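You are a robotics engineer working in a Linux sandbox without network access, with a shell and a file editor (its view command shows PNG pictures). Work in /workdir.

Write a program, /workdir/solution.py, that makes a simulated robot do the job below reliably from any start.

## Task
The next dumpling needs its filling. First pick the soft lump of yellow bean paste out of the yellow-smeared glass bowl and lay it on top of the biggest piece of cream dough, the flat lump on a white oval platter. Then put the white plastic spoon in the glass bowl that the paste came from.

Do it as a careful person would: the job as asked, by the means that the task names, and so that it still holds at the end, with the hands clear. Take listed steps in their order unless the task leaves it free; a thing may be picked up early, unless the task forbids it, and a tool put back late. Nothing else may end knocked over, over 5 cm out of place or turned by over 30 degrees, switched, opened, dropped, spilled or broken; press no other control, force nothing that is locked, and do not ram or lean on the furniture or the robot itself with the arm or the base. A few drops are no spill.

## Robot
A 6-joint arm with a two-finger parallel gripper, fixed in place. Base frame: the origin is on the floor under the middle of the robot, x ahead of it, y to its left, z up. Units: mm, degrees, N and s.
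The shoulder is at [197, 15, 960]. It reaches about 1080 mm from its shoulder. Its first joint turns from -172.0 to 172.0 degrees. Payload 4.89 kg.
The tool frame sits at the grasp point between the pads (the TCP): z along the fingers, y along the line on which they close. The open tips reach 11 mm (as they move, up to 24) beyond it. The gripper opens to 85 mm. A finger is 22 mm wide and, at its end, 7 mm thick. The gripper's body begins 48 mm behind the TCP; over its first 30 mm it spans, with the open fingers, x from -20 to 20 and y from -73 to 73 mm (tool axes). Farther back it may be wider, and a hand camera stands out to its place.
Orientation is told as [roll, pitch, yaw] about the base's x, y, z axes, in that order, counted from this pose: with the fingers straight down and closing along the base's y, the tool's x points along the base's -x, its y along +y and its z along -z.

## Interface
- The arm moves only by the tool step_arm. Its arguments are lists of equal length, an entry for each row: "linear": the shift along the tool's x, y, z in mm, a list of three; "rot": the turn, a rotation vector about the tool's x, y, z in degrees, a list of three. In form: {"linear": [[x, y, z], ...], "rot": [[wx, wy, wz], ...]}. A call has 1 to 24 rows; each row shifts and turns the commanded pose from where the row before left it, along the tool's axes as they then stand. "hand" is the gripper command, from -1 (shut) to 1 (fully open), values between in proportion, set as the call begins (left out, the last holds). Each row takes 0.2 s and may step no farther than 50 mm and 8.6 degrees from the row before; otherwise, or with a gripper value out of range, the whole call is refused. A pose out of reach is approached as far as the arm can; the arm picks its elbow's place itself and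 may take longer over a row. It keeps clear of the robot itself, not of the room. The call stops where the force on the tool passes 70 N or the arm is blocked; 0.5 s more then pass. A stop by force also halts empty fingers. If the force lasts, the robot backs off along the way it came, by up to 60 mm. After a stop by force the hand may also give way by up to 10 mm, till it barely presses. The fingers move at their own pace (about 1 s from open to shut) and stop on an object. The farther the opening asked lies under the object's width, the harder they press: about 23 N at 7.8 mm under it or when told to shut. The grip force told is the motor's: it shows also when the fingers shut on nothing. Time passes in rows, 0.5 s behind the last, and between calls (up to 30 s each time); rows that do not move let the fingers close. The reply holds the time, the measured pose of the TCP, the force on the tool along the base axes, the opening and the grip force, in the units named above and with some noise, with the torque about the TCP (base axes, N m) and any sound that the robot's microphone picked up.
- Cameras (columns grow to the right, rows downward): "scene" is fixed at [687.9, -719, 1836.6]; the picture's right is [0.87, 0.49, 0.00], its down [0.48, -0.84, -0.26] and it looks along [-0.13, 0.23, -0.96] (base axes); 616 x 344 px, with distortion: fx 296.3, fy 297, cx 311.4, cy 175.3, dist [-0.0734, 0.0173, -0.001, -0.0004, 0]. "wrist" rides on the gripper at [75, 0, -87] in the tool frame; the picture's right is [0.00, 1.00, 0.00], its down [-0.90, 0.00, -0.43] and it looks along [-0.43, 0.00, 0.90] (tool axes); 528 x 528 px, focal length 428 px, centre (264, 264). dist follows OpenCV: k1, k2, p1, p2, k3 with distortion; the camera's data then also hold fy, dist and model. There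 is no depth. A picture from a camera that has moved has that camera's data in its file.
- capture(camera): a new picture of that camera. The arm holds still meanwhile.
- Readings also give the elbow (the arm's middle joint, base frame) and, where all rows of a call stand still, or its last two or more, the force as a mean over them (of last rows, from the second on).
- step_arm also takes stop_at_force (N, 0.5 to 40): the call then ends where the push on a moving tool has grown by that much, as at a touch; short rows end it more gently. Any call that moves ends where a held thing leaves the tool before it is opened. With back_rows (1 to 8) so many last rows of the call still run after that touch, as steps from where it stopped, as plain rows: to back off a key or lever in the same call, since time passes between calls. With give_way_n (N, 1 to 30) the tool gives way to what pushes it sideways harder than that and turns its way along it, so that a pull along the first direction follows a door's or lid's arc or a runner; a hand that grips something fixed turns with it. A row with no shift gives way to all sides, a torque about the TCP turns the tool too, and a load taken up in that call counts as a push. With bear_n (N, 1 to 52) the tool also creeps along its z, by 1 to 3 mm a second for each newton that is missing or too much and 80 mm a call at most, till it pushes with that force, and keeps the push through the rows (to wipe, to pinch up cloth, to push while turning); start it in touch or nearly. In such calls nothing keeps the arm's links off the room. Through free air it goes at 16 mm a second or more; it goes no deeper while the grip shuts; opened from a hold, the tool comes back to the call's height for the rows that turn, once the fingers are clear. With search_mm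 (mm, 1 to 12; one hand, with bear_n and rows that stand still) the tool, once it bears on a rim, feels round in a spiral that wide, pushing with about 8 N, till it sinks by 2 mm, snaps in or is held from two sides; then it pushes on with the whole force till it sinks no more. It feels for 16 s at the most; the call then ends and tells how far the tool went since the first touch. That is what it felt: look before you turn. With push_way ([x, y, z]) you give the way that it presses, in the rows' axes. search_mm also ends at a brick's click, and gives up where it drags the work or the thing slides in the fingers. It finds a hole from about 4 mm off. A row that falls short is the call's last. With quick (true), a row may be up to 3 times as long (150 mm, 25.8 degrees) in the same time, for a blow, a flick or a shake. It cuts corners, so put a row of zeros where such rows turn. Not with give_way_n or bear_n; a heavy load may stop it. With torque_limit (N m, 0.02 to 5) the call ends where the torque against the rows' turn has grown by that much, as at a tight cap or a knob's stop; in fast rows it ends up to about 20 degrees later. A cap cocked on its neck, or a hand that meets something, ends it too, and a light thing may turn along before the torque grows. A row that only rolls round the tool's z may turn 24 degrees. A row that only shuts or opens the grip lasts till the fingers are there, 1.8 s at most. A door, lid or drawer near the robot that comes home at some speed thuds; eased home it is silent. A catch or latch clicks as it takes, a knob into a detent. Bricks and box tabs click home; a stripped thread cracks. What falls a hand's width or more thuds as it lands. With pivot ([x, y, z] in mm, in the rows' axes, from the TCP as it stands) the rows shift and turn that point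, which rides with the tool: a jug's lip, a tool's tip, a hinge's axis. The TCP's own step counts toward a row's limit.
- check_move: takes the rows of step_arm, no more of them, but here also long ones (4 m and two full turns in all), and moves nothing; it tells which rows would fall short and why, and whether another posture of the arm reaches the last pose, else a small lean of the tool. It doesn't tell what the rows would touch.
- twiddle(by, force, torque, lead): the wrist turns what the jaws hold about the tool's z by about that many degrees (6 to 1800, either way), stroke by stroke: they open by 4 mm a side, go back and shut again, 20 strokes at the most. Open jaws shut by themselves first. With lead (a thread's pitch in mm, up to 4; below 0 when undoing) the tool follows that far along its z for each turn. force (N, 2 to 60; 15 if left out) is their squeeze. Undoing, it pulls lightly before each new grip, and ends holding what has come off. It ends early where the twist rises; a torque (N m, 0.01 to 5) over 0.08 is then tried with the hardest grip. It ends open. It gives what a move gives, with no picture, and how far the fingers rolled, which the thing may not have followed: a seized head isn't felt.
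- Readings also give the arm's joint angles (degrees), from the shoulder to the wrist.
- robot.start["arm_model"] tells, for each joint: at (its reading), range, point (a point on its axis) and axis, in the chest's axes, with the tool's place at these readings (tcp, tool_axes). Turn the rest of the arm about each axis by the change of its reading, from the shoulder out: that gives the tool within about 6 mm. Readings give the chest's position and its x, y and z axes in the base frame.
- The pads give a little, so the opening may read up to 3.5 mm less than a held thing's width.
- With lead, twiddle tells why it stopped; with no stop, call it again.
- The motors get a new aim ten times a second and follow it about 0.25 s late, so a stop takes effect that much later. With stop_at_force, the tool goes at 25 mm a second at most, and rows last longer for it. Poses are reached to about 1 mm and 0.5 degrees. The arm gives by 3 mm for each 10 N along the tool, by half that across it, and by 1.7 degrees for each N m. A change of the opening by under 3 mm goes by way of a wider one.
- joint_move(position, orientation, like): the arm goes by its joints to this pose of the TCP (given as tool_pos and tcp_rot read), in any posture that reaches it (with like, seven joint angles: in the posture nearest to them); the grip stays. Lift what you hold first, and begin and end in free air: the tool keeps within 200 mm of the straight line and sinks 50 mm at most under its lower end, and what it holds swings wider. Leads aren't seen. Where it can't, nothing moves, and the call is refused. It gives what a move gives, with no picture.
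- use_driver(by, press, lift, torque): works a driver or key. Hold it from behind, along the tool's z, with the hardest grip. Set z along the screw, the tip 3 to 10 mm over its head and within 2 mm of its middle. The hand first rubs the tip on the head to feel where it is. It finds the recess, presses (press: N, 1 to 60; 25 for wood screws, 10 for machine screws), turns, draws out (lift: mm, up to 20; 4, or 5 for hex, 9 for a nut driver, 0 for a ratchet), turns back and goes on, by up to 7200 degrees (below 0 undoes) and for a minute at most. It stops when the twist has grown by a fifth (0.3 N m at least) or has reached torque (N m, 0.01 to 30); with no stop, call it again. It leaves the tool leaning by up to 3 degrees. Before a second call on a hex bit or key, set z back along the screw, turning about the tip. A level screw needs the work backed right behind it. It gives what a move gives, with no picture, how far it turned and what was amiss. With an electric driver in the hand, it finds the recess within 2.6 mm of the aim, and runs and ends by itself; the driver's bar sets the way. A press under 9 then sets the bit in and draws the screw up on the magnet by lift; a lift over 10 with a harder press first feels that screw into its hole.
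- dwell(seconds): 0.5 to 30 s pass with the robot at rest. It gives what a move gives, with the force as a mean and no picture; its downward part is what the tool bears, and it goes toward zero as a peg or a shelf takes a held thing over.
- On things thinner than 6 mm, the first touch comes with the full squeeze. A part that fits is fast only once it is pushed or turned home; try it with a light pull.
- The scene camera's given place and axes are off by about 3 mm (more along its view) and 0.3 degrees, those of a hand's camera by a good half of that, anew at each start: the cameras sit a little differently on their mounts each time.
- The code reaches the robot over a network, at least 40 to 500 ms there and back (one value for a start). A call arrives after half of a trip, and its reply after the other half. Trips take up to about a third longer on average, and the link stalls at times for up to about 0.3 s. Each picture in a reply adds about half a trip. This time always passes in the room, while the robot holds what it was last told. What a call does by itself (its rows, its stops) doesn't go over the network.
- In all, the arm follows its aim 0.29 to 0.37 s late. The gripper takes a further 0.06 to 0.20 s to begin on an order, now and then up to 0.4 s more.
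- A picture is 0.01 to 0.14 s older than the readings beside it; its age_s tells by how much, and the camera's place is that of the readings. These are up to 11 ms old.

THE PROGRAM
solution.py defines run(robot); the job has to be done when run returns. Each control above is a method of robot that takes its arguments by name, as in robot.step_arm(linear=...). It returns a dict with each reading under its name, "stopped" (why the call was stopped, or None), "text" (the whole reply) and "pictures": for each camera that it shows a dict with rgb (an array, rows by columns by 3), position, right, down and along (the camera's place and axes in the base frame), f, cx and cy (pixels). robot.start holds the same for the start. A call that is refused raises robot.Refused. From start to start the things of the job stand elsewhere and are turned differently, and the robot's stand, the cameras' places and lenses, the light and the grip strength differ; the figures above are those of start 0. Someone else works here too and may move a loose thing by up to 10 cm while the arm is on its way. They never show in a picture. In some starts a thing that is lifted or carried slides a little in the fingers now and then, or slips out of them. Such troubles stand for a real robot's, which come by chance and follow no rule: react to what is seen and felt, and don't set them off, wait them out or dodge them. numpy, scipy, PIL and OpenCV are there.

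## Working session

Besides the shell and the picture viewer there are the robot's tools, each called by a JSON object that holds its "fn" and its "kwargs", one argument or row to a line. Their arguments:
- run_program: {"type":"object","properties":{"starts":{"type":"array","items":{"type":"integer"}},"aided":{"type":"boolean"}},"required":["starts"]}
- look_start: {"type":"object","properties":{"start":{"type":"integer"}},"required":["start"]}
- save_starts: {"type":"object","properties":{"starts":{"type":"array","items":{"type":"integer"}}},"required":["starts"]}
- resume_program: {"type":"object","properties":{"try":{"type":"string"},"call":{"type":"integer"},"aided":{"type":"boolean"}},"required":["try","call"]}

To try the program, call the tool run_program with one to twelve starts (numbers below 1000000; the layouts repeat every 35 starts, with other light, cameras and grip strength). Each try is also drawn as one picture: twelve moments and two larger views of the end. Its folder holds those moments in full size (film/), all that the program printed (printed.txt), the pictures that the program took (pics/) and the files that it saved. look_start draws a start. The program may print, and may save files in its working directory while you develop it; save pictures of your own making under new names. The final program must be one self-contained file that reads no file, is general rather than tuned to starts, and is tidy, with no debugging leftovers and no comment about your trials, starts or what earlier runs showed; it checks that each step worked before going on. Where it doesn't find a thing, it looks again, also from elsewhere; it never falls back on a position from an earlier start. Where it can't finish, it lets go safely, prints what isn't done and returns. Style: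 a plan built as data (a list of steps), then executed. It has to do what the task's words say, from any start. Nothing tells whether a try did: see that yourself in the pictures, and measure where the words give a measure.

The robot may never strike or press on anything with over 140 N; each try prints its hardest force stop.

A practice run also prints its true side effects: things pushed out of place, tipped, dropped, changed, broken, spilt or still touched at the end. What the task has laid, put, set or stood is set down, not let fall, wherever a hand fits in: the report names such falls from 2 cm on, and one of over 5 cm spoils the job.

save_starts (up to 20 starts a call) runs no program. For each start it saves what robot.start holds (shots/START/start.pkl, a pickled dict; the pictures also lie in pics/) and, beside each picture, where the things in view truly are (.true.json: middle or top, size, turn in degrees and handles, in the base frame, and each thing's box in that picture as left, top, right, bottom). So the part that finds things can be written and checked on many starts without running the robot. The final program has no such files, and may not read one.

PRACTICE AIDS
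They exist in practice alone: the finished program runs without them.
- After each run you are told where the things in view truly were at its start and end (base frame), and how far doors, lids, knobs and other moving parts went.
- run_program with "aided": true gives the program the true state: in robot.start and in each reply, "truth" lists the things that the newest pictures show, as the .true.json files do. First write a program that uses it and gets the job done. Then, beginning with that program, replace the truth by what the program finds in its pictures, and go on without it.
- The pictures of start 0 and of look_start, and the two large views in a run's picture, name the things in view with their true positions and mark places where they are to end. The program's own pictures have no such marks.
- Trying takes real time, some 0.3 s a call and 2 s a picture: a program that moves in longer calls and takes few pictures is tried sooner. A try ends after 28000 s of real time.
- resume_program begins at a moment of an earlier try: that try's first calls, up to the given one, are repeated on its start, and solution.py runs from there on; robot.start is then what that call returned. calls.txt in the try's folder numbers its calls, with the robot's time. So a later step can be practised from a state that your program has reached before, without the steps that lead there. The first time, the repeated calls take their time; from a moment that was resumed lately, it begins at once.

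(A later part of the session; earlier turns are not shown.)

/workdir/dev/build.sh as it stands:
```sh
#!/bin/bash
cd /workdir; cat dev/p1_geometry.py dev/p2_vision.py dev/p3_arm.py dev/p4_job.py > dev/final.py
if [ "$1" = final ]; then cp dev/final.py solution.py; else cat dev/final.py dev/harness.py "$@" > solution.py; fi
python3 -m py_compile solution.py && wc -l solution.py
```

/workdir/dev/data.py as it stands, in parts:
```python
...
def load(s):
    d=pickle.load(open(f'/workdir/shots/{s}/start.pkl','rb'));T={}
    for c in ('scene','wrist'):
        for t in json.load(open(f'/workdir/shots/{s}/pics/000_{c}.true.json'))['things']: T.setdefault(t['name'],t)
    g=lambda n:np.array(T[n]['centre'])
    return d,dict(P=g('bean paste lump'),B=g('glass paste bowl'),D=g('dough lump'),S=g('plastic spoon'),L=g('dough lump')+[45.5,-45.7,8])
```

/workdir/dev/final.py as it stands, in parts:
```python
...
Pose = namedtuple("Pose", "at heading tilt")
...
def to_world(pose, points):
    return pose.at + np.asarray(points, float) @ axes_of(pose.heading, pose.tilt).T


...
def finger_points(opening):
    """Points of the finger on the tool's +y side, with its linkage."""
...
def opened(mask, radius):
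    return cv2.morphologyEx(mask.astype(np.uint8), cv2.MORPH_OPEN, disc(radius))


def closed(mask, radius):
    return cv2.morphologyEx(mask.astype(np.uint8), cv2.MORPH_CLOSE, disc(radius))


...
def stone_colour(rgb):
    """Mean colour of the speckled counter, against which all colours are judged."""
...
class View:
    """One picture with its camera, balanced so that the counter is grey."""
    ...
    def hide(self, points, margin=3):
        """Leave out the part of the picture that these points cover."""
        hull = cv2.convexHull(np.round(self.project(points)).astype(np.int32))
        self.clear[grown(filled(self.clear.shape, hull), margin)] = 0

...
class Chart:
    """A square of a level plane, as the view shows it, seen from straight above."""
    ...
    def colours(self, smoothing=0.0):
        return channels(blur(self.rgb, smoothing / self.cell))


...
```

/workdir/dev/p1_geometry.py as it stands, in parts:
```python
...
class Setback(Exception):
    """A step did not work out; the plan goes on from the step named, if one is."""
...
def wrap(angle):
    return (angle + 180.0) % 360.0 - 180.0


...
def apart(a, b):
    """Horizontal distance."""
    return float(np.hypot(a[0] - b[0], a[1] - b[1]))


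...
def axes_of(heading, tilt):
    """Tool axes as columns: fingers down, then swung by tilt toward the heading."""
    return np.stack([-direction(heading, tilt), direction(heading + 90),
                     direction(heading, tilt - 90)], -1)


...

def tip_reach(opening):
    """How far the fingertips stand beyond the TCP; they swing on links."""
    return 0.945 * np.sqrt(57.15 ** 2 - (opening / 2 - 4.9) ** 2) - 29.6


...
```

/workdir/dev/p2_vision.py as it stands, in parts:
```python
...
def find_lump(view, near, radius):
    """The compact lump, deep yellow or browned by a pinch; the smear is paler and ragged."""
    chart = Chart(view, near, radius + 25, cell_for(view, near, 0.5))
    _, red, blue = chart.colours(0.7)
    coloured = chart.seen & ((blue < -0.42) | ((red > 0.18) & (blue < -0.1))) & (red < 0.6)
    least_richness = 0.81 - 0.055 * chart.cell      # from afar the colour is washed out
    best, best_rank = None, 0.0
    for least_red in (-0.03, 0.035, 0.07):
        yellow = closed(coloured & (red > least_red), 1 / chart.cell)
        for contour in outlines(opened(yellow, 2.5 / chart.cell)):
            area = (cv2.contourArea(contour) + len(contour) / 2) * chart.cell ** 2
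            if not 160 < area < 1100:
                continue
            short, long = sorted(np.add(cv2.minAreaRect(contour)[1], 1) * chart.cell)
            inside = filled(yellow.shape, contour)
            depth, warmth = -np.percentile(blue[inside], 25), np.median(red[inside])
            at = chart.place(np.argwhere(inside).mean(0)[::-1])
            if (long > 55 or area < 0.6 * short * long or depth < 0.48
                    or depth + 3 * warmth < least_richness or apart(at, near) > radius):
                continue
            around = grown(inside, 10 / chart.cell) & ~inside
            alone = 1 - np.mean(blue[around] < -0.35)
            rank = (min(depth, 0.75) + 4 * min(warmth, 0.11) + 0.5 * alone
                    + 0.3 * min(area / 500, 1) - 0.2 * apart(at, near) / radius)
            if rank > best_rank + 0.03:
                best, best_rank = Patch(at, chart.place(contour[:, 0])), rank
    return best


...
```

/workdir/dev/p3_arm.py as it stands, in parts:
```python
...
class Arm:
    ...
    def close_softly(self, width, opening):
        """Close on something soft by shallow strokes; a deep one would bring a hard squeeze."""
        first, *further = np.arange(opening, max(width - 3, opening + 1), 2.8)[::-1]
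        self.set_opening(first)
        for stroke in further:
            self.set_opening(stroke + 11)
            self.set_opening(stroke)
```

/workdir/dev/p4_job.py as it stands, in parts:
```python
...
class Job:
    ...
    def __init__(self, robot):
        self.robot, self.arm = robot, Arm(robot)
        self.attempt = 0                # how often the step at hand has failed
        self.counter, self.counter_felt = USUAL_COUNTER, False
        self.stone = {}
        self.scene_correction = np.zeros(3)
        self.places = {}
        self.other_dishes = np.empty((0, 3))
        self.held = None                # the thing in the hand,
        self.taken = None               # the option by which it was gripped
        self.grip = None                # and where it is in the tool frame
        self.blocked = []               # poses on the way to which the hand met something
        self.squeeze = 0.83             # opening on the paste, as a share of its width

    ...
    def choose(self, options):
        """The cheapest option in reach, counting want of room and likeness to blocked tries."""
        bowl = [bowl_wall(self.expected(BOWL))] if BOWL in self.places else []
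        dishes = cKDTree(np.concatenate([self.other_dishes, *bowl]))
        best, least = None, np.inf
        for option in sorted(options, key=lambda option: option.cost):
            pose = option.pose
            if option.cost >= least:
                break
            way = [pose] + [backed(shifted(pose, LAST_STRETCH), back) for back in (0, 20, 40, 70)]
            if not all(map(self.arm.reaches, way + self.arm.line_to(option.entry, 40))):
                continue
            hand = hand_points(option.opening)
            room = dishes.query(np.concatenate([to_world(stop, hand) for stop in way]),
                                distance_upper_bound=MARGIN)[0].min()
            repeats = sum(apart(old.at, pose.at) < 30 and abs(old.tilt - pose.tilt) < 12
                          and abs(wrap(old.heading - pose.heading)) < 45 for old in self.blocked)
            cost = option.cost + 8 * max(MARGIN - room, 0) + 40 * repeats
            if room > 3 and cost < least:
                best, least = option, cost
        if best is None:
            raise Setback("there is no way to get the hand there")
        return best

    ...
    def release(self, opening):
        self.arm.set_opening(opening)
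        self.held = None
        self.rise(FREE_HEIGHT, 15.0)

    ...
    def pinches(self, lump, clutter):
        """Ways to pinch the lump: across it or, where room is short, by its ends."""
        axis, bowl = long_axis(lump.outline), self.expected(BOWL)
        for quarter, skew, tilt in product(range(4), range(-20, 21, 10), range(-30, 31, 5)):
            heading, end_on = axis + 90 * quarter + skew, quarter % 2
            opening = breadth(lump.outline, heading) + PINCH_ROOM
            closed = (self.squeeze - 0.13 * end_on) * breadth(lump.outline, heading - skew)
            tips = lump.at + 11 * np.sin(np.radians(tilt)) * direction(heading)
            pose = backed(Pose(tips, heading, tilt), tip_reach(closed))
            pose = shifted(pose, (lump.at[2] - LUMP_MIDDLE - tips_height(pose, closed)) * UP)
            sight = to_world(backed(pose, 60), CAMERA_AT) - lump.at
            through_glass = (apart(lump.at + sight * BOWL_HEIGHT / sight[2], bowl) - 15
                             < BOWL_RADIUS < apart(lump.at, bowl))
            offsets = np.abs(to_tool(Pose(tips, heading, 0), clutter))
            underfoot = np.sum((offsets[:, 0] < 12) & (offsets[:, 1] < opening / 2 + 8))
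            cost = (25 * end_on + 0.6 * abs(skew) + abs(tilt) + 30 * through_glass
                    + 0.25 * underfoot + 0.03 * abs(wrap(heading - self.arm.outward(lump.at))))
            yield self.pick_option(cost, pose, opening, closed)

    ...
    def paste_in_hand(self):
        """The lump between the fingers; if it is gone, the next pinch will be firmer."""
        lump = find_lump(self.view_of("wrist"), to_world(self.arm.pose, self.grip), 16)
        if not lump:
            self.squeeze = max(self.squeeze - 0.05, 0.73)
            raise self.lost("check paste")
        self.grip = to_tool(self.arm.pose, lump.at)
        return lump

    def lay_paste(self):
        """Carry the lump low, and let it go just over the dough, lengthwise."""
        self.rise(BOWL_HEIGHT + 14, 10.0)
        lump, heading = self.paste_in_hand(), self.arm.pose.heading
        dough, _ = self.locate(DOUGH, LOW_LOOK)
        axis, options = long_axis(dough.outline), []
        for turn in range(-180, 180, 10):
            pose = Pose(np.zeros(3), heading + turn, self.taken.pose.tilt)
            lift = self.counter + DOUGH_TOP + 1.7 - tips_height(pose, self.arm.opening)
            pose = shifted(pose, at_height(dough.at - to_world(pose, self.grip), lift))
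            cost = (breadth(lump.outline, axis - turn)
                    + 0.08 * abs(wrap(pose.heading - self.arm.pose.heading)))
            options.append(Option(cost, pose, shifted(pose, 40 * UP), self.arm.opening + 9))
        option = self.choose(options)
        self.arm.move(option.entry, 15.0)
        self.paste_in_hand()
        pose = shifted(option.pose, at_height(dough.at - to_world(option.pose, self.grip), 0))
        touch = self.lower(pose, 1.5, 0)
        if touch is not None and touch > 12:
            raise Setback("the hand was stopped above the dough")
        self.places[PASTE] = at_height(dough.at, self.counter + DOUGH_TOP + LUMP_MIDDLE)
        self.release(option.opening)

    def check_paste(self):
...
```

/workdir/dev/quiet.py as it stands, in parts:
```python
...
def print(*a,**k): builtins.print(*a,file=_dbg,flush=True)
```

```bash
cd /workdir; cat dev/harness.py dev/drop.py dev/pics.py dev/stats.py; ls /tmp/*.py; cat /tmp/t25.py /tmp/t26.py /tmp/t28.py /tmp/inhand.py; ls runs | tail -30; ls shots | wc -l
```

```text
# ---- practice harness (not part of the final program)
import pickle as _pk, time as _tm, sys as _sys, traceback as _tb, builtins as _bi
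_dbg=open('debug.txt','w'); _LOG=[]
np.set_printoptions(legacy='1.25',precision=1,suppress=True,linewidth=200)
def _d(*a): _bi.print(*a,file=_dbg,flush=True)
def print(*a): _bi.print(*a); _d('PRINT',*a)
def _stack(): return '/'.join(f.name for f in _tb.extract_stack()[:-2] if f.name in vars(Job) or f.name in vars(Arm))
class _Robot:
    def __init__(s,r): s.r=r; s.start=r.start; s.Refused=r.Refused; s.last=r.start; s.truth={}; s.n=0; s.note(r.start)
    def note(s,r):
        for t in r.get('truth') or []:
            n=t['name']
            if n in('bean paste lump','dough lump','plastic spoon','glass paste bowl'):
                if n not in s.truth or np.linalg.norm(np.subtract(t['centre'],s.truth[n]['centre']))>2: _d('      TRUE',n,t['centre'],t.get('yaw'),t.get('tilt'))
                s.truth[n]=t
    def step_arm(s,**k):
        r=s.r.step_arm(**k); s.last=r; s.n+=1
        _d(s.n,f"t={r['time_s']}",_stack(),len(k['linear']),{a:round(b,2) for a,b in k.items() if a not in('linear','rot')},r['tool_pos'],r['tcp_rot'],'w',r['grip_width'],r['grip_force'],'F',r['force'],r['stopped'] or '',[l for l in r['text'].split('\n') if 'sound' in l.lower()] or '')
        return r
    def capture(s,camera):
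        r=s.r.capture(camera=camera); s.n+=1; _d(s.n,'PIC',len(_LOG),camera,_stack()); s.note(r)
        _LOG.append(dict(tag=_stack().split('/')[0],cam=camera,pic=r['pictures'][camera],truth=dict(s.truth),width=s.last['grip_width'],p=s.last['tool_pos'],rpy=s.last['tcp_rot']))
        return r
def _wrap(f,show):
    def g(*a,**k):
        r=f(*a,**k); _d('      ',f.__name__,show(a,r)); return r
    g.__name__=f.__name__; return g
_at=lambda r: None if r is None else (r.at,)+tuple(round(float(x),1) for x in r[1:] if x is not None and np.ndim(x)==0)
find_lump=_wrap(find_lump,lambda a,r:(a[1],a[2],'->',_at(r),None if r is None else np.array(cv2.minAreaRect(r.outline[:,:2].astype(np.float32))[1])))
fit_spoon=_wrap(fit_spoon,lambda a,r:(len(a[0]),_at(r[0]),round(r[1],2)))
counter_height=_wrap(counter_height,lambda a,r:r)
crossing=_wrap(crossing,lambda a,r:r)
find_rims=_wrap(find_rims,lambda a,r:[(x[:2],round(float(y),3)) for x,y in r])
Job.spot=_wrap(Job.spot,lambda a,r:(a[1].name,a[3],a[4],'->',_at(r)))
Job.choose=_wrap(Job.choose,lambda a,r:(round(r.cost,1),_at(r.pose),round(r.opening,1),r.closed,'counter',round(a[0].counter,1)))
Job.lower=_wrap(Job.lower,lambda a,r:r)
_run=run
def run(robot):
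    try: _run(_Robot(robot))
    finally: _pk.dump(_LOG,open('log.pkl','wb'))

# practice only: lose each thing once on the way
_look=Job.look; _dropped=set()
def _look2(self,target,distance=HIGH_LOOK,side=0.0):
    if self.held and self.held.name not in _dropped:
        _dropped.add(self.held.name)
        rs=np.random.default_rng(int(abs(sum(self.robot.start['tool_pos'])*10))+len(_dropped))
        way=self.arm.line_to(self.look_pose(target,distance,side),25.); f=rs.uniform(0.02,0.98)
        self.arm.move(way[int(f*len(way))],25.)
        w=self.taken.closed or 0
        self.arm.set_opening(self.arm.opening+12); self.arm.set_opening(w)
        print('DROP',self.held.name,round(f,2),self.arm.pose.at)
    return _look(self,target,distance,side)
_look2.__name__='look'; Job.look=_look2
import sys,pickle
sys.path.insert(0,'/workdir/dev')
from mont import mont
# pics.py cols size run:idx,idx run:tag ...
ims=[];lab=[]
for a in sys.argv[3:]:
    r,sel=a.split(':'); sel=sel.split(',')
    for k,l in enumerate(pickle.load(open(f'/workdir/runs/{r}/log.pkl','rb'))):
        if str(k) in sel or l['tag'] in sel or sel==['all']: ims.append(l['pic']['rgb'][:,:,::-1].copy());lab.append(r.split('start')[-1]+' '+str(k)+' '+l['tag'])
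mont(ims,'/tmp/a.png',int(sys.argv[1]),int(sys.argv[2]),lab)
import pickle,sys,glob,re
exec(open('/workdir/dev/p1_geometry.py').read())
np.set_printoptions(legacy='1.25',precision=1,suppress=True,linewidth=200)
for r in sorted(glob.glob('/workdir/runs/'+sys.argv[1]+'_start*')):
    L=pickle.load(open(r+'/log.pkl','rb')); out=[]
    for l in L:
        P=Pose(np.array(l['p']),l['rpy'][2],-l['rpy'][1])
        if l['tag']=='put_spoon' and l['cam']=='wrist' and 'plastic spoon' in l['truth']: out.append('S%s w%.1f'%(to_tool(P,np.array(l['truth']['plastic spoon']['centre']))[::2],l['width']))
    Q=[to_tool(Pose(np.array(l['p']),l['rpy'][2],-l['rpy'][1]),np.array(l['truth']['bean paste lump']['centre']))[2] for l in L if l['tag']=='lay_paste' and 'bean paste lump' in l['truth']]
    t=open(r+'/debug.txt').read()
    low=[None if x=='None' else round(float(x),1) for x in re.findall(r'lower (\S+)\n',t)]
    sc=re.findall(r'fit_spoon .*, ([\d.-]+)\)\n',t)
    print(r.split('/')[-1],'lumpz',np.array(Q),' '.join(out),'touch',low,'fit',' '.join(sc))
/tmp/e.py
/tmp/e1.py
/tmp/e2.py
/tmp/inhand.py
/tmp/inhand2.py
/tmp/t1.py
/tmp/t10.py
/tmp/t11.py
/tmp/t12.py
/tmp/t13.py
/tmp/t2.py
/tmp/t20.py
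/tmp/t21.py
/tmp/t22.py
/tmp/t23.py
/tmp/t24.py
/tmp/t25.py
/tmp/t26.py
/tmp/t27.py
/tmp/t28.py
/tmp/t3.py
/tmp/t4.py
/tmp/t5.py
/tmp/t6.py
/tmp/t7.py
/tmp/t8.py
/tmp/t9.py
import sys,time; sys.path.insert(0,'/workdir/dev')
from final import *
from data import starts,load
src=open('/tmp/t21.py').read(); exec(src[src.index('def cands'):src.index('R=[]')])
np.set_printoptions(precision=2,suppress=True,linewidth=200)
for s in starts():
    d,T=load(s);p=d['pictures']['scene'];v=View(p,stone_colour(p['rgb']))
    c=v.eye+v.axes[:,2]*(800-v.eye[2])/v.axes[2,2]
    r=find_lump(v,at_height(c,805.5),750)
    if r is None or apart(r.at,T['P'])>15:
        print(s,'lump',None if r is None else r.at,T['P'],flush=True)
        for c in cands(v,at_height(c,805.5),750): print('   ',c[0],np.array(c[1:]))
import sys,pickle,numpy as np,cv2
sys.path.insert(0,'/workdir/dev')
from final import *
np.set_printoptions(precision=2,suppress=True,linewidth=200)
for r,ks in (('040_start28',range(4,12)),('027_start28',(5,6,7,19,20,24)),('040_start33',(13,15,16,20,21))):
  L=pickle.load(open(f'/workdir/runs/{r}/log.pkl','rb'))
  stone=stone_colour(L[0]['pic']['rgb'])
  for k in ks:
    l=L[k]; v=View(l['pic'],stone); t=np.array(l['truth']['bean paste lump']['centre'],float)
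    pose=Pose(np.array(l['p'],float),l['rpy'][2],-l['rpy'][1])
    for side in (1,-1): v.hide(to_world(pose,finger_points(l['width'])*[1,side,1]))
    inhand=np.linalg.norm(t-pose.at)<35
    f=find_lump(v,t,20 if inhand else 150)
    ch=Chart(v,t,30,.5); _,red,blue=ch.colours(.7); m=ch.seen&(np.maximum(red,.1)-blue>.52)
    print(r,k,'hand' if inhand else '',None if f is None else (f.at-t,np.array(cv2.minAreaRect(f.outline[:,:2].astype(np.float32))[1])), (-np.percentile(blue[m],[10,25])) if m.any() else '')
import sys,pickle,glob,numpy as np,cv2
sys.path.insert(0,'/workdir/dev')
from final import *
np.set_printoptions(precision=1,suppress=True,linewidth=200)
for r in sorted(glob.glob('/workdir/runs/02[456]_start*')):
  try: L=pickle.load(open(r+'/log.pkl','rb'))
  except: continue
  stone=stone_colour(L[0]['pic']['rgb']); out=[]
  for k,l in enumerate(L):
    if l['cam']!='wrist' or not (l['tag'] in('check_paste','lay_paste') or k in(2,4)): continue
    v=View(l['pic'],stone); t=np.array(l['truth']['bean paste lump']['centre'],float)
    pose=Pose(np.array(l['p'],float),l['rpy'][2],-l['rpy'][1])
    for side in (1,-1): v.hide(to_world(pose,finger_points(l['width'])*[1,side,1]))
    f=find_lump(v,t,20)
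    out.append('--' if f is None else '%.0f:%.0fx%.0f'%(apart(f.at,t),*sorted(cv2.minAreaRect(f.outline[:,:2].astype(np.float32))[1])))
  print(r[-11:],' '.join(out))
import sys,pickle,glob,cv2
sys.path.insert(0,'/workdir/dev')
from mont import mont
ims=[];lab=[]
for r in sorted(glob.glob('/workdir/runs/%s_start*'%sys.argv[1])):
    try: L=pickle.load(open(r+'/log.pkl','rb'))
    except: continue
    k=next((i for i,l in enumerate(L) if l['width']<30 and l['cam']=='wrist' and 'paste' in l['tag'] and l['p'][2]>890),None)
    if k is None: continue
    ims.append(L[k]['pic']['rgb'][200:400,164:364,::-1].copy()); lab.append(r.split('/')[-1].replace('_start',' ')+' w%.1f'%L[k]['width'])
mont(ims,'/tmp/a.png',7,220,lab)
026_start23
026_start6
026_start9
027_start25
027_start26
027_start28
027_start29
027_start30
027_start31
028_start28
029_start28
030_start28
031_start28
032_start28
033_start28
034_start28
035_start28
036_start28
037_start20
038_start20
039_start28
040_start20
040_start25
040_start28
040_start29
040_start30
040_start33
041_start28
042_start28
043_start28
115
```

```bash
cd /workdir; ls -la runs/040_start28 runs/040_start33 runs/040_start20; cat /tmp/t27.py; python3 /tmp/t26.py
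```

```text
runs/040_start20:
total 38196
drwxr-xr-x  4 agent agent     4096 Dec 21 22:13 .
drwxr-xr-x 88 agent agent     4096 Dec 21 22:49 ..
-rw-r--r--  1 agent agent     2332 Jan  1  1970 calls.txt
-rw-r--r--  1 agent agent    23437 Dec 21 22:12 debug.txt
drwxr-xr-x  2 agent agent     4096 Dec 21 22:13 film
-rw-r--r--  1 agent agent  1441909 Jan  1  1970 film.png
-rw-r--r--  1 agent agent 37559351 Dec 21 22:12 log.pkl
drwxr-xr-x  2 agent agent     4096 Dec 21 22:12 pics
-rw-r--r--  1 agent agent      745 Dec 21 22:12 printed.txt
-rw-r--r--  1 agent agent    52292 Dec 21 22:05 solution.py

runs/040_start28:
total 118908
drwxr-xr-x  4 agent agent      4096 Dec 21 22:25 .
drwxr-xr-x 88 agent agent      4096 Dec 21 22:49 ..
-rw-r--r--  1 agent agent      5401 Jan  1  1970 calls.txt
-rw-r--r--  1 agent agent     46030 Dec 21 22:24 debug.txt
drwxr-xr-x  2 agent agent      4096 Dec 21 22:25 film
-rw-r--r--  1 agent agent   1588182 Jan  1  1970 film.png
-rw-r--r--  1 agent agent 120027007 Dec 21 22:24 log.pkl
drwxr-xr-x  2 agent agent     12288 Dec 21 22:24 pics
-rw-r--r--  1 agent agent       597 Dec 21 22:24 printed.txt
-rw-r--r--  1 agent agent     52292 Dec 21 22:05 solution.py

runs/040_start33:
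total 36808
drwxr-xr-x  4 agent agent     4096 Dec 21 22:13 .
drwxr-xr-x 88 agent agent     4096 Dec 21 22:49 ..
-rw-r--r--  1 agent agent     3552 Jan  1  1970 calls.txt
-rw-r--r--  1 agent agent    31427 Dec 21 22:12 debug.txt
drwxr-xr-x  2 agent agent     4096 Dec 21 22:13 film
-rw-r--r--  1 agent agent  1558251 Jan  1  1970 film.png
-rw-r--r--  1 agent agent 36015352 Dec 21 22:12 log.pkl
drwxr-xr-x  2 agent agent     4096 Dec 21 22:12 pics
-rw-r--r--  1 agent agent      868 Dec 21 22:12 printed.txt
-rw-r--r--  1 agent agent    52292 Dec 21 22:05 solution.py
import sys,pickle,numpy as np,cv2
sys.path.insert(0,'/workdir/dev')
from final import *
L=pickle.load(open('/workdir/runs/040_start28/log.pkl','rb'))
stone=stone_colour(L[0]['pic']['rgb']); rows=[]
for k in (8,9,10,11):
    l=L[k]; v=View(l['pic'],stone); t=np.array(l['truth']['bean paste lump']['centre'],float)
    pose=Pose(np.array(l['p'],float),l['rpy'][2],-l['rpy'][1])
    for side in (1,-1): v.hide(to_world(pose,finger_points(l['width'])*[1,side,1]))
    ch=Chart(v,t,40,.5); _,red,blue=ch.colours(.7); m=ch.seen&(np.maximum(red,.1)-blue>.52)
    g=lambda a:cv2.cvtColor(np.clip(a*255,0,255).astype(np.uint8),cv2.COLOR_GRAY2BGR)
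    rows.append(np.hstack([np.clip(ch.rgb[...,::-1]*1.5,0,255).astype(np.uint8),g(red),g(-blue),g(m*1.),g((m&(red<.6))*1.),g(1.*opened(closed(m&(red<.6),2),5))]))
    print(np.percentile(red[m],[50,75,90,99]))
cv2.imwrite('/tmp/a.png',cv2.resize(np.vstack(rows),None,fx=1.4,fy=1.4))
040_start28 4  (array([1.04, 0.07, 0.  ]), array([21.22, 37.02])) [0.73 0.7 ]
040_start28 5  (array([-0.28,  1.6 ,  0.  ]), array([16.18, 39.52])) [0.69 0.64]
040_start28 6  (array([-0.97,  1.87,  0.  ]), array([16.83, 38.86])) [0.69 0.63]
040_start28 7  (array([-0.87,  1.74,  0.  ]), array([17.09, 38.41])) [0.69 0.63]
040_start28 8  (array([-1.4 ,  2.25,  0.  ]), array([17.57, 38.9 ])) [0.7  0.63]
040_start28 9  (array([-0.5 ,  1.73,  0.  ]), array([16.15, 39.14])) [0.72 0.64]
040_start28 10 hand None [0.93 0.82]
040_start28 11 hand None [0.97 0.81]
027_start28 5  (array([-1.  ,  3.19,  0.  ]), array([15.45, 41.71])) [0.69 0.6 ]
027_start28 6  (array([-0.74,  2.65,  0.  ]), array([15.89, 41.54])) [0.63 0.59]
027_start28 7  (array([-0.76,  2.63,  0.  ]), array([15.94, 41.76])) [0.62 0.58]
027_start28 19  None 
027_start28 20  None 
027_start28 24  None 
040_start33 13 hand (array([1.68, 0.49, 0.  ]), array([ 7.48, 44.06])) [0.71 0.64]
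040_start33 15 hand (array([-2.34, -2.6 ,  0.  ]), array([32.88,  7.12])) [0.74 0.7 ]
040_start33 16  (array([0.31, 1.85, 0.  ]), array([34.98, 19.71])) [0.73 0.69]
040_start33 20  (array([0.46, 2.  , 0.  ]), array([36.41, 20.26])) [0.73 0.69]
040_start33 21  (array([0.08, 1.7 , 0.  ]), array([36.14, 20.28])) [0.74 0.69]
```

```bash
cd /workdir; cat > /tmp/t27.py <<'E'
import sys,pickle,numpy as np,cv2
sys.path.insert(0,'/workdir/dev')
from final import *
rows=[]
for r,ks in (('040_start28',(10,11)),('040_start33',(13,15))):
  L=pickle.load(open(f'/workdir/runs/{r}/log.pkl','rb'))
  stone=stone_colour(L[0]['pic']['rgb'])
  for k in ks:
    l=L[k]; v=View(l['pic'],stone); t=np.array(l['truth']['bean paste lump']['centre'],float)
    pose=Pose(np.array(l['p'],float),l['rpy'][2],-l['rpy'][1])
    for side in (1,-1): v.hide(to_world(pose,finger_points(l['width'])*[1,side,1]))
    ch=Chart(v,t,40,.5); _,red,blue=ch.colours(.7); m=ch.seen&((blue<-0.42)|((red>0.18)&(blue<-0.1)))
    g=lambda a:cv2.cvtColor(np.clip(a*255,0,255).astype(np.uint8),cv2.COLOR_GRAY2BGR)
    rows.append(np.hstack([np.clip(ch.rgb[...,::-1]*1.5,0,255).astype(np.uint8),g(ch.seen*1.),g(red),g(-blue),g(m*1.),g((m&(red<.6))*1.),g(1.*opened(closed(m&(red<.6),2),5))]))
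    print(l['width'],np.percentile(red[m],[50,75,90,99]), m.sum()*.25)
cv2.imwrite('/tmp/a.png',cv2.resize(np.vstack(rows),None,fx=1.3,fy=1.3))
E
python3 /tmp/t27.py
```

```text
11.3 [0.28122139 0.31402576 0.33733761 0.44602502] 307.0
11.3 [0.27313328 0.31199086 0.33328519 0.42955365] 296.0
11.0 [0.11502004 0.13065362 0.14596806 0.16917202] 308.25
11.0 [0.11868691 0.13629341 0.14942708 0.1710525 ] 255.75
```

View /tmp/a.png

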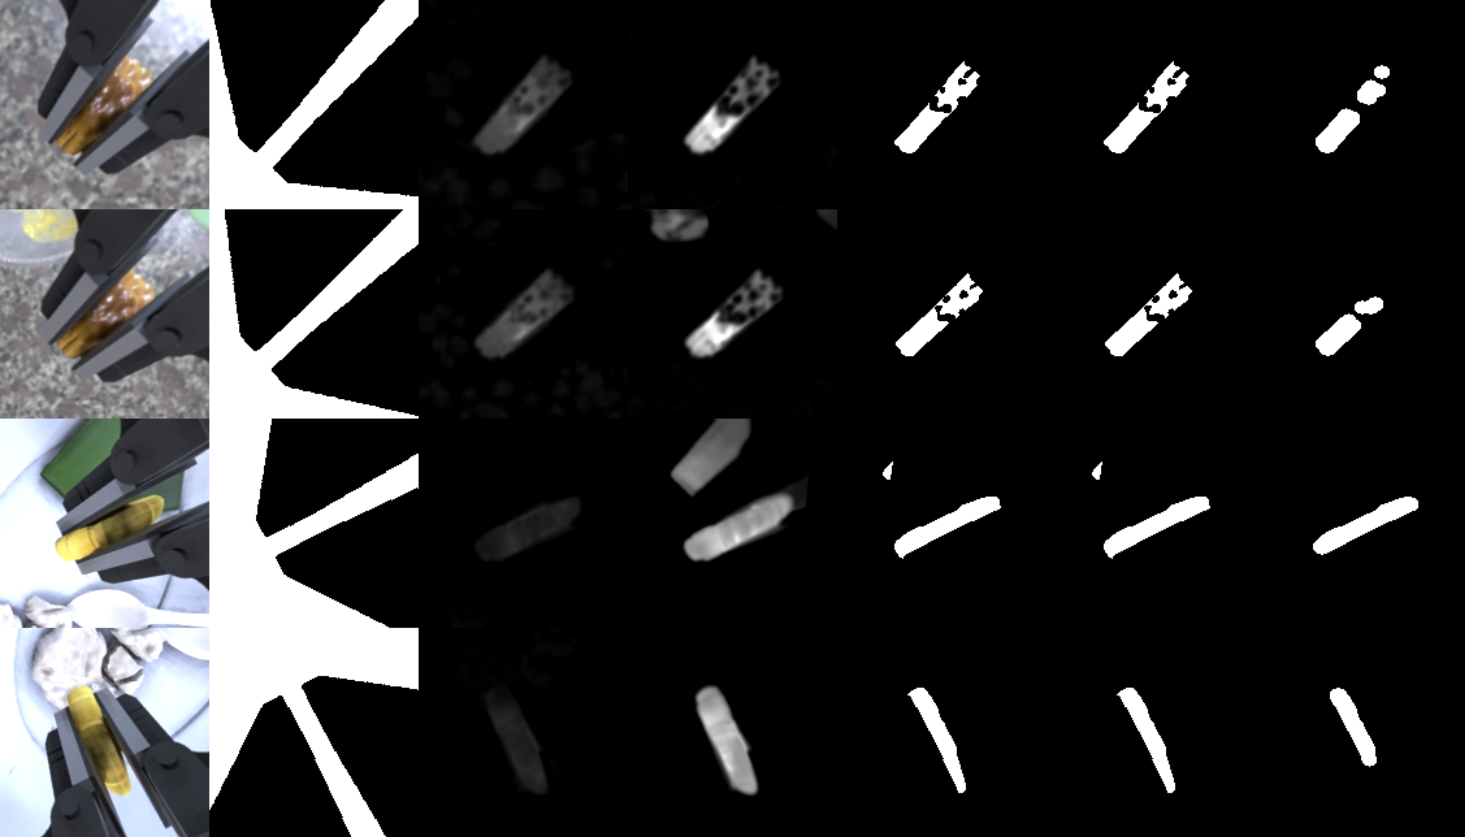

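```bash
cd /workdir; python3 - <<'E'
import re
def sub(path, a, b):
    s=open(path).read(); assert s.count(a)==1,(path,a,s.count(a)); open(path,'w').write(s.replace(a,b))
sub('dev/p2_vision.py','(red > least_red), 1 / chart.cell)','(red > least_red), 2 / chart.cell)')
sub('dev/p3_arm.py','np.arange(opening, max(width - 3, opening + 1), 2.8)','np.arange(opening, max(width - 1.5, opening + 0.1), 1.8)')
p='dev/p4_job.py'
sub(p,'self.squeeze = 0.83             #','self.squeeze = 0.885            #')
sub(p,'(self.squeeze - 0.13 * end_on)','(self.squeeze - 0.185 * end_on)')
sub(p,'self.grip), 16)','self.grip), 18)')
E
dev/build.sh; python3 /tmp/t26.py; time python3 /tmp/t25.py; python3 /tmp/t28.py
```

```text
1089 solution.py
040_start28 4  (array([1.04, 0.08, 0.  ]), array([21.22, 37.02])) [0.73 0.7 ]
040_start28 5  (array([-0.14,  1.21,  0.  ]), array([16.18, 39.52])) [0.69 0.64]
040_start28 6  (array([-0.64,  1.18,  0.  ]), array([16.83, 38.9 ])) [0.69 0.63]
040_start28 7  (array([-0.58,  1.04,  0.  ]), array([17.09, 38.8 ])) [0.69 0.63]
040_start28 8  (array([-0.95,  1.07,  0.  ]), array([17.78, 39.32])) [0.7  0.63]
040_start28 9  (array([-0.31,  1.25,  0.  ]), array([16.19, 39.52])) [0.72 0.64]
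040_start28 10 hand (array([-1.37,  1.7 ,  0.  ]), array([ 9.94, 41.06])) [0.93 0.82]
040_start28 11 hand (array([-0.89,  1.14,  0.  ]), array([ 9.95, 38.29])) [0.97 0.81]
027_start28 5  (array([-0.89,  2.93,  0.  ]), array([15.45, 41.71])) [0.69 0.6 ]
027_start28 6  (array([-0.48,  1.64,  0.  ]), array([16.23, 41.54])) [0.63 0.59]
027_start28 7  (array([-0.43,  1.49,  0.  ]), array([16.24, 41.81])) [0.62 0.58]
027_start28 19  None 
027_start28 20  None 
027_start28 24  None 
040_start33 13 hand (array([1.69, 0.49, 0.  ]), array([ 7.48, 44.06])) [0.71 0.64]
040_start33 15 hand (array([-2.34, -2.6 ,  0.  ]), array([32.88,  7.12])) [0.74 0.7 ]
040_start33 16  (array([0.3 , 1.83, 0.  ]), array([35.  , 19.71])) [0.73 0.69]
040_start33 20  (array([0.46, 2.  , 0.  ]), array([36.41, 20.26])) [0.73 0.69]
040_start33 21  (array([0.08, 1.7 , 0.  ]), array([36.14, 20.28])) [0.74 0.69]
/024_start4 5:21x36 5:21x36 4:15x37 3:15x35 5:15x37 5:19x36 5:18x36
/025_start1 5:21x36 4:21x36 3:14x37 2:14x35 2:14x37 4:18x35 4:18x35
025_start11 1:21x36 1:21x37 1:15x39 1:15x36 1:15x38 1:19x37 2:19x37
025_start14 1:21x36 1:24x35 2:21x28 2:21x24 3:21x28 2:23x26 2:23x26
/025_start2 0:21x35 1:20x36 2:17x36 3:17x32 2:16x36 0:18x35 0:18x35
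025_start20 2:22x36 1:28x36 3:20x39 1:19x24 3:20x38 3:24x28 3:23x29
025_start24 1:21x36 1:23x35 1:21x27 0:21x24 1:21x26 2:22x26 2:22x26
025_start44 2:21x37 2:21x36 0:16x38 1:15x36 0:15x37 1:19x36 1:19x36
025_start45 2:21x36 1:26x36 1:23x30 1:22x22 1:22x29 2:23x27 2:23x27
/025_start5 2:21x37 2:21x37 1:15x38 1:14x32 1:14x38 2:18x36 2:18x36
/025_start8 2:21x36 2:24x35 2:21x27 0:21x25 1:21x26 1:23x26 1:23x26 2:23x26 1:23x26 1:23x26 1:23x26 1:23x26 -- 1:23x27
026_start13 2:22x36 1:21x36 1:14x37 1:14x35 0:14x36 1:19x35 1:19x35
026_start15 0:22x36 1:23x36 1:21x28 1:21x26 1:21x27 1:23x27 1:22x27
026_start17 1:22x36 1:21x36 1:15x37 1:14x35 0:14x36 1:19x34 1:19x34
026_start21 1:21x36 1:21x36 2:15x37 1:15x35 1:15x38 1:18x35 1:18x35
026_start22 2:22x36 2:21x36 1:15x37 0:14x35 2:14x37 2:19x35 2:19x35
026_start23 3:22x37 2:21x37 2:14x38 2:14x36 2:15x38 2:20x36 2:20x35
/026_start6 2:21x36 1:21x36 1:13x38 1:14x36 1:14x38 1:18x36 1:18x36
/026_start9 1:21x36 1:20x35 1:15x37 1:15x34 0:15x36 1:20x34 1:20x35
real	1m41.767s
user	1m4.722s
sys	0m39.400s
```

```bash
cd /workdir; cat runs/025_start8/printed.txt; grep -n "check_paste\|spot" runs/025_start8/debug.txt | cut -c1-200 | sed -n 1,90p
```

```text
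Done: the paste lies on the dough and the spoon in the paste bowl.
5:       spot ('bean paste', array([ 537.4, -470. ,  805.5]), 750, '->', (array([ 709.1, -593.1,  805.5]),))
11:       spot ('bean paste', array([ 709.1, -593.1,  803.5]), 750, '->', (array([ 708.8, -593.2,  803.5]),))
13:       spot ('bean paste', array([ 708.8, -593.2,  803.5]), 750, '->', (array([ 707.9, -596. ,  803.5]),))
14:       spot ('big piece of dough', array([ 536.8, -470. ,  810. ]), 750, '->', (array([ 713. , -315.1,  810. ]),))
16:       spot ('paste bowl', array([ 713. , -315.1,  862. ]), 750, '->', (array([ 617. , -673.6,  862. ]),))
18:       spot ('spoon', array([ 713. , -315.1,  818. ]), 260, '->', (array([ 828.3, -333.6,  813.8]), 7.0, 8.0))
22:       spot ('bean paste', array([ 707.9, -596. ,  803.5]), 120, '->', (array([ 707.8, -596.2,  803.5]),))
24:       spot ('paste bowl', array([ 707.8, -596.2,  862. ]), 190, '->', (array([ 616.8, -673.7,  862. ]),))
46:23 PIC 5 wrist pick_paste/check_paste_held/view_of
49:24 PIC 6 wrist lay_paste/check_paste_held/view_of
54:       spot ('big piece of dough', array([ 713. , -315.1,  812.1]), 120, '->', (array([ 711.3, -314.3,  812.1]),))
57:28 PIC 8 wrist lay_paste/check_paste_held/view_of
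65:33 t=65.4 check_paste/locate/look/move/send 4 {} [701.1, -312.0, 1020.3] [0.2, 5.1, -26.1] w 33.8 0.0 F [-0.1, -0.1, 0.2]  
66:34 PIC 9 wrist check_paste/locate/look/view_of
68:       spot ('bean paste', array([ 711.3, -314.3,  822.6]), 120, '->', (array([ 712.6, -314.7,  822.6]),))
69:       spot ('big piece of dough', array([ 711.3, -314.3,  812.1]), 120, '->', None)
70:35 t=67.1 check_paste/locate/look/move/send 3 {} [701.3, -312.3, 1009.1] [0.2, 5.1, -26.1] w 33.8 0.0 F [0.0, 1.7, -0.2]  
71:36 PIC 10 wrist check_paste/locate/look/view_of
72:       spot ('big piece of dough', array([ 711.3, -314.3,  812.1]), 120, '->', (array([ 711.4, -324.6,  812.1]),))
76:       spot ('spoon', array([ 828.3, -333.6,  815.8]), 120, '->', (array([ 825.9, -334.7,  822.5]), 5.9, 12.7))
78:       spot ('paste bowl', array([ 825.9, -334.7,  864.1]), 190, '->', None)
84:       spot ('paste bowl', array([ 616.8, -673.7,  864.1]), 750, '->', (array([ 618.3, -672.2,  864.1]),))
102:       spot ('paste bowl', array([ 618.3, -672.2,  864.1]), 120, '->', (array([ 618.3, -675.2,  864.1]),))
115:       spot ('spoon', array([ 622.8, -680.5,  835.7]), 120, '->', (array([ 624.2, -680.8,  834. ]), -50.4, 11.0))
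117:       spot ('paste bowl', array([ 618.3, -675.2,  864.1]), 120, '->', (array([ 616.8, -673.7,  864.1]),))
118:61 t=115.2 check_paste/locate/look/move/send 12 {} [703.0, -314.4, 1019.4] [0.0, 4.9, -25.9] w 22.3 0.0 F [0.0, 0.6, 0.2]  
119:62 PIC 17 wrist check_paste/locate/look/view_of
120:       spot ('bean paste', array([ 712.6, -314.7,  822.6]), 120, '->', (array([ 712.9, -314.9,  822.6]),))
121:       spot ('big piece of dough', array([ 711.4, -324.6,  812.1]), 120, '->', None)
122:63 t=116.9 check_paste/locate/look/move/send 3 {} [702.2, -318.7, 1008.4] [0.0, 5.0, -26.4] w 22.3 0.1 F [-0.5, 0.4, -0.8]  
123:64 PIC 18 wrist check_paste/locate/look/view_of
124:       spot ('big piece of dough', array([ 711.4, -324.6,  812.1]), 120, '->', None)
125:65 t=118.4 check_paste/locate/search/look/move/send 3 {} [702.2, -318.7, 1008.5] [0.0, 4.9, -26.4] w 22.3 0.1 F [0.3, 0.5, -0.5]  
126:66 PIC 19 wrist check_paste/locate/search/look/view_of
127:       spot ('big piece of dough', array([ 711.4, -324.6,  812.1]), 150, '->', (array([ 711.9, -324.8,  812.1]),))
128:67 t=119.9 check_paste/locate/look/move/send 3 {} [703.3, -318.7, 1008.3] [0.0, 5.0, -26.4] w 22.3 0.0 F [0.0, 0.0, 0.5]  
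129:68 PIC 20 wrist check_paste/locate/look/view_of
130:       spot ('big piece of dough', array([ 711.9, -324.8,  812.1]), 120, '->', None)
131:69 t=121.4 check_paste/locate/search/look/move/send 3 {} [703.3, -318.7, 1008.4] [0.0, 4.9, -26.4] w 22.3 0.0 F [-0.1, -0.3, -0.7]  
132:70 PIC 21 wrist check_paste/locate/search/look/view_of
133:       spot ('big piece of dough', array([ 711.9, -324.8,  812.1]), 150, '->', None)
134:71 PIC 22 scene check_paste/locate/search/view_of
135:       spot ('big piece of dough', array([ 711.9, -324.8,  812.1]), 750, '->', None)
136:72 t=126.2 check_paste/locate/search/look/move/send 6 {} [844.9, -311.0, 1008.1] [-0.1, -0.8, -21.7] w 22.3 0.1 F [-0.1, -0.1, 0.3]  
137:73 PIC 23 wrist check_paste/locate/search/look/view_of
138:       spot ('big piece of dough', array([ 871.9, -324.8,  812.1]), 150, '->', None)
139:74 PIC 24 scene check_paste/locate/search/view_of
140:       spot ('big piece of dough', array([ 711.9, -324.8,  812.1]), 750, '->', (array([ 712.8, -315.5,  812.1]),))
141:75 t=129.9 check_paste/locate/look/move/send 6 {} [693.9, -334.2, 1008.8] [0.1, 5.3, -25.6] w 22.3 0.1 F [-0.6, -0.5, -0.3]  
142:76 PIC 25 wrist check_paste/locate/look/view_of
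143:       spot ('big piece of dough', array([ 712.8, -315.5,  812.1]), 120, '->', (array([ 712.3, -324.8,  812.1]),))
```

```bash
cd /workdir; python3 - <<'E'
def sub(path, a, b):
    s=open(path).read(); assert s.count(a)==1,(path,a,s.count(a)); open(path,'w').write(s.replace(a,b))
sub('dev/p1_geometry.py','''def tip_reach(opening):''','''def alike(a, b):
    """Whether two poses put the fingers in much the same place, whichever finger goes where."""
    _, closing, pointing = np.sum(axes_of(a.heading, a.tilt) * axes_of(b.heading, b.tilt), 0)
    return apart(a.at, b.at) < 30 and abs(closing) > 0.7 and pointing > np.cos(np.radians(12))


def tip_reach(opening):''')
p='dev/p4_job.py'
sub(p,'''            repeats = sum(apart(old.at, pose.at) < 30 and abs(old.tilt - pose.tilt) < 12
                          and abs(wrap(old.heading - pose.heading)) < 45 for old in self.blocked)
''','''            repeats = sum(alike(pose, failed) for failed in self.failed)
''')
s=open(p).read().replace('self.blocked = []               # poses on the way to which the hand met something','self.failed = []                # poses at which a grip or a release did not work').replace('self.blocked','self.failed').replace('likeness to blocked tries','likeness to failed ones')
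open(p,'w').write(s)
sub(p,'''            self.squeeze = max(self.squeeze - 0.05, 0.73)
''','''            self.squeeze = max(self.squeeze - 0.05, 0.73)
            self.failed.append(self.taken.pose)
''')
sub(p,'''            self.release(option.opening)
            raise Setback("the fingers did not close''','''            self.failed.append(pose)
            self.release(option.opening)
            raise Setback("the fingers did not close''')
E
dev/build.sh dev/drop.py
```

```text
1110 solution.py
```

{"fn": "run_program", "kwargs": {
  "starts": [28,33,25,10],
  "aided": true
}}

```text
start 28: the program ran to its end; ended at 223 s after 121 calls; force stops 0; side effects: none; picture: runs/044_start28/film.png
truly, at the start (base frame, mm): bean paste lump middle [635.0, -524.0, 805.0]; dough lump middle [642.0, -242.0, 810.0]; plastic spoon middle [753.0, -263.0, 823.0], turned -174.0 degrees; glass paste bowl middle [628.0, -691.0, 832.0], turned 178.0 degrees; dough piece middle [670.0, -245.0, 811.0]; dough piece middle [678.0, -263.0, 811.0]; oval platter middle [687.0, -288.0, 818.0], turned -150.0 degrees
truly, at the end (base frame, mm): bean paste lump middle [636.0, -238.0, 821.0]; dough lump middle [642.0, -242.0, 810.0]; plastic spoon middle [637.0, -701.0, 832.0], turned 129.0 degrees; glass paste bowl middle [628.0, -691.0, 832.0], turned 178.0 degrees; dough piece middle [670.0, -245.0, 811.0]; dough piece middle [678.0, -263.0, 811.0]; oval platter middle [687.0, -288.0, 818.0], turned -150.0 degrees; untied leaf parcel middle [736.0, -345.0, 810.0]; untied leaf parcel middle [704.0, -375.0, 811.0]; rice bowl middle [943.0, -417.0, 826.0], turned -135.0 degrees; glass oil bowl middle [886.0, -544.0, 832.0], turned -135.0 degrees
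truly, parts that move: top island drawer unit drawer slides from 0 (shut) to 475 (open) mm: 0 at the start, 0 to 0 on the way, 0 at the end
DROP bean paste 0.2 [ 645.2 -448.   899.7]
lay paste: the bean paste is not in the hand
check paste: the paste does not lie on the dough
DROP spoon 0.54 [ 679.2 -502.4  931.7]
put spoon: the spoon is not in the hand
Done: the paste lies on the dough and the spoon in the paste bowl.

start 33: the program ran to its end; ended at 222 s after 120 calls; force stops 0; side effects: spoon was dropped, not set down; plastic spoon was let fall 10 cm into its place; picture: runs/044_start33/film.png
truly, at the start (base frame, mm): bean paste lump middle [706.0, -524.0, 805.0]; dough lump middle [712.0, -242.0, 810.0]; plastic spoon middle [824.0, -263.0, 823.0], turned -174.0 degrees; glass paste bowl middle [691.0, -727.0, 832.0], turned -173.0 degrees; dough piece middle [741.0, -245.0, 811.0]; dough piece middle [749.0, -263.0, 811.0]; oval platter middle [758.0, -288.0, 818.0], turned -150.0 degrees
truly, at the end (base frame, mm): bean paste lump middle [707.0, -237.0, 821.0]; dough lump middle [712.0, -242.0, 810.0]; plastic spoon middle [774.0, -317.0, 809.0], turned 167.0 degrees; glass paste bowl middle [691.0, -727.0, 832.0], turned -173.0 degrees; tongs middle [170.0, -927.0, 815.0], turned -43.0 degrees; soup spoon middle [357.0, -1008.0, 809.0], turned -131.0 degrees; dinner plate middle [332.0, -785.0, 812.0], turned -135.0 degrees; bean tub lid middle [534.0, -979.0, 897.0], turned -135.0 degrees; steel mixing bowl middle [446.0, -1152.0, 845.0], turned -135.0 degrees; bean tub middle [534.0, -979.0, 850.0], turned -135.0 degrees; starch tub lid middle [651.0, -1075.0, 897.0], turned -135.0 degrees; starch tub middle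 [651.0, -1075.0, 850.0], turned -135.0 degrees
truly, parts that move: top island drawer unit drawer slides from 0 (shut) to 475 (open) mm: 0 at the start, 0 to 0 on the way, 0 at the end
DROP bean paste 0.8 [ 731.9 -295.4  890.4]
lay paste: the bean paste is not in the hand
check paste: the paste does not lie on the dough
DROP spoon 0.07 [ 780.9 -313.2  926.1]
put spoon: the spoon is not in the hand
grip spoon: there is no way to get the hand there
grip spoon: there is no way to get the hand there
grip spoon: there is no way to get the hand there
grip spoon: there is no way to get the hand there
grip spoon: there is no way to get the hand there
grip spoon: there is no way to get the hand there
grip spoon: there is no way to get the hand there
grip spoon: there is no way to get the hand there
Not done: grip the spoon; lift it; put it in the paste bowl; see that it lies there; see that the paste has stayed on the dough

start 25: the program ran to its end; ended at 262 s after 145 calls; force stops 0; side effects: none; picture: runs/044_start25/film.png
truly, at the start (base frame, mm): bean paste lump middle [741.0, -560.0, 805.0]; dough lump middle [748.0, -277.0, 810.0]; plastic spoon middle [859.0, -298.0, 823.0], turned -174.0 degrees; glass paste bowl middle [726.0, -695.0, 832.0], turned 82.0 degrees; dough piece middle [776.0, -280.0, 811.0]; dough piece middle [784.0, -298.0, 811.0]; oval platter middle [793.0, -323.0, 818.0], turned -150.0 degrees
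truly, at the end (base frame, mm): bean paste lump middle [753.0, -279.0, 820.0]; dough lump middle [748.0, -277.0, 810.0]; plastic spoon middle [736.0, -704.0, 832.0], turned 134.0 degrees; glass paste bowl middle [727.0, -695.0, 832.0], turned 82.0 degrees; dough piece middle [776.0, -280.0, 811.0]; dough piece middle [783.0, -299.0, 810.0]; oval platter middle [793.0, -323.0, 818.0], turned -150.0 degrees; untied leaf parcel middle [842.0, -380.0, 810.0]; untied leaf parcel middle [810.0, -410.0, 811.0]; leaf shred middle [583.0, -459.0, 801.0]; leaf shred middle [588.0, -468.0, 801.0]; rice bowl middle [1049.0, -452.0, 826.0], turned -135.0 degrees; tied leaf parcel middle [1089.0, -185.0, 810.0]; tied leaf parcel middle [1099.0, -218.0, 813.0]; leaf tie middle [1119.0, -260.0, 817.0]; glass oil bowl middle [992.0, -579.0, 832.0], turned -135.0 degrees
truly, parts that move: top island drawer unit drawer slides from 0 (shut) to 475 (open) mm: 0 at the start, 0 to 0 on the way, 0 at the end; second island drawer unit drawer slides from 0 (shut) to 475 (open) mm: 0 at the start, 0 to 0 on the way, 0 at the end
DROP bean paste 0.85 [ 768.7 -308.7  889.3]
lay paste: the bean paste is not in the hand
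check paste: the paste does not lie on the dough
check paste: the paste does not lie on the dough
DROP spoon 0.43 [ 776.7 -480.5  929.9]
put spoon: the spoon is not in the hand
Done: the paste lies on the dough and the spoon in the paste bowl.

start 10: the program ran to its end; ended at 270 s after 148 calls; force stops 0; side effects: spoon was dropped, not set down; plastic spoon was let fall 11 cm into its place; picture: runs/044_start10/film.png
truly, at the start (base frame, mm): bean paste lump middle [671.0, -489.0, 805.0]; dough lump middle [677.0, -207.0, 810.0]; plastic spoon middle [788.0, -227.0, 823.0], turned -174.0 degrees; glass paste bowl middle [575.0, -539.0, 832.0], turned 18.0 degrees; leaf shred middle [512.0, -388.0, 801.0]; leaf shred middle [518.0, -397.0, 801.0]
truly, at the end (base frame, mm): bean paste lump middle [675.0, -204.0, 822.0]; dough lump middle [677.0, -207.0, 810.0]; plastic spoon middle [644.0, -456.0, 802.0], turned 116.0 degrees; glass paste bowl middle [575.0, -539.0, 832.0], turned 18.0 degrees; untied leaf parcel middle [739.0, -339.0, 811.0]; untied leaf parcel middle [771.0, -309.0, 810.0]; oval platter middle [723.0, -252.0, 818.0], turned -150.0 degrees; leaf shred middle [518.0, -397.0, 801.0]; dough piece middle [714.0, -228.0, 811.0]; dough piece middle [706.0, -209.0, 811.0]; glass oil bowl middle [921.0, -508.0, 832.0], turned -135.0 degrees; rice bowl middle [978.0, -381.0, 826.0], turned -135.0 degrees; banana leaf middle [974.0, -641.0, 801.0]
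truly, parts that move: top island drawer unit drawer slides from 0 (shut) to 475 (open) mm: 0 at the start, 0 to 0 on the way, 0 at the end
DROP bean paste 0.62 [ 692.4 -297.6  889.8]
lay paste: the bean paste is not in the hand
check paste: the paste does not lie on the dough
lay paste: the bean paste is not in the hand
check paste: the paste does not lie on the dough
DROP spoon 0.66 [ 649.6 -445.4  933.3]
put spoon: the spoon is not in the hand
grip spoon: there is no way to get the hand there
grip spoon: there is no way to get the hand there
grip spoon: there is no way to get the hand there
grip spoon: there is no way to get the hand there
grip spoon: there is no way to get the hand there
grip spoon: there is no way to get the hand there
grip spoon: there is no way to get the hand there
grip spoon: there is no way to get the hand there
Not done: grip the spoon; lift it; put it in the paste bowl; see that it lies there; see that the paste has stayed on the dough
```

```bash
cd /workdir; grep -n "PIC\|fit_spoon\|PRINT\|choose" runs/044_start33/debug.txt | tail -32 | cut -c1-180 | head -14;  grep -n "PIC\|fit_spoon\|PRINT\|choose" runs/044_start10/debug.txt | tail -16 | cut -c1-180; python3 - <<'E'
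import pickle
for r in ('044_start33','044_start10','040_start20'):
    L=pickle.load(open(f'/workdir/runs/{r}/log.pkl','rb')); print(r,[(k,l['tag'],l['cam']) for k,l in enumerate(L)][-5:])
E
```

```text
195:PRINT grip spoon: there is no way to get the hand there
197:97 PIC 34 wrist grip_spoon/locate/look/view_of
198:       fit_spoon (1, (array([  346.7, -1025.2,   813.5]), 50.8, -6.7), 0.68)
203:99 PIC 35 wrist grip_spoon/second_look/look/view_of
204:       fit_spoon (2, (array([  347.3, -1024.3,   813.4]), 48.7, -9.4), 0.63)
205:100 PIC 36 scene grip_spoon/view_of
208:PRINT grip spoon: there is no way to get the hand there
210:102 PIC 37 wrist grip_spoon/locate/look/view_of
211:       fit_spoon (1, (array([  346.4, -1024.4,   814.3]), 51.2, -6.1), 0.68)
216:104 PIC 38 wrist grip_spoon/second_look/look/view_of
217:       fit_spoon (2, (array([  347.2, -1023.3,   814.1]), 49.0, -9.0), 0.62)
218:105 PIC 39 scene grip_spoon/view_of
221:PRINT grip spoon: there is no way to get the hand there
223:107 PIC 40 wrist grip_spoon/locate/look/view_of
266:       fit_spoon (2, (array([ 641.2, -454.5,  804.9]), -64.3, -1.5), 0.99)
267:138 PIC 45 scene grip_spoon/view_of
270:PRINT grip spoon: there is no way to get the hand there
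272:140 PIC 46 wrist grip_spoon/locate/look/view_of
273:       fit_spoon (1, (array([ 641.1, -454. ,  805.8]), -64.4, -1.0), 1.0)
278:142 PIC 47 wrist grip_spoon/second_look/look/view_of
279:       fit_spoon (2, (array([ 641.4, -454.2,  804.7]), -64.3, -1.5), 0.99)
280:143 PIC 48 scene grip_spoon/view_of
283:PRINT grip spoon: there is no way to get the hand there
285:145 PIC 49 wrist grip_spoon/locate/look/view_of
286:       fit_spoon (1, (array([ 641. , -454. ,  805.6]), -64.5, -1.2), 1.0)
291:147 PIC 50 wrist grip_spoon/second_look/look/view_of
292:       fit_spoon (2, (array([ 641.2, -454.5,  804.6]), -64.3, -0.9), 0.99)
293:148 PIC 51 scene grip_spoon/view_of
296:PRINT grip spoon: there is no way to get the hand there
297:PRINT Not done: grip the spoon; lift it; put it in the paste bowl; see that it lies there; see that the paste has stayed on the dough
044_start33 [(44, 'grip_spoon', 'wrist'), (45, 'grip_spoon', 'scene'), (46, 'grip_spoon', 'wrist'), (47, 'grip_spoon', 'wrist'), (48, 'grip_spoon', 'scene')]
044_start10 [(47, 'grip_spoon', 'wrist'), (48, 'grip_spoon', 'scene'), (49, 'grip_spoon', 'wrist'), (50, 'grip_spoon', 'wrist'), (51, 'grip_spoon', 'scene')]
040_start20 [(42, 'grip_spoon', 'wrist'), (43, 'grip_spoon', 'scene'), (44, 'grip_spoon', 'wrist'), (45, 'grip_spoon', 'wrist'), (46, 'grip_spoon', 'scene')]
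```

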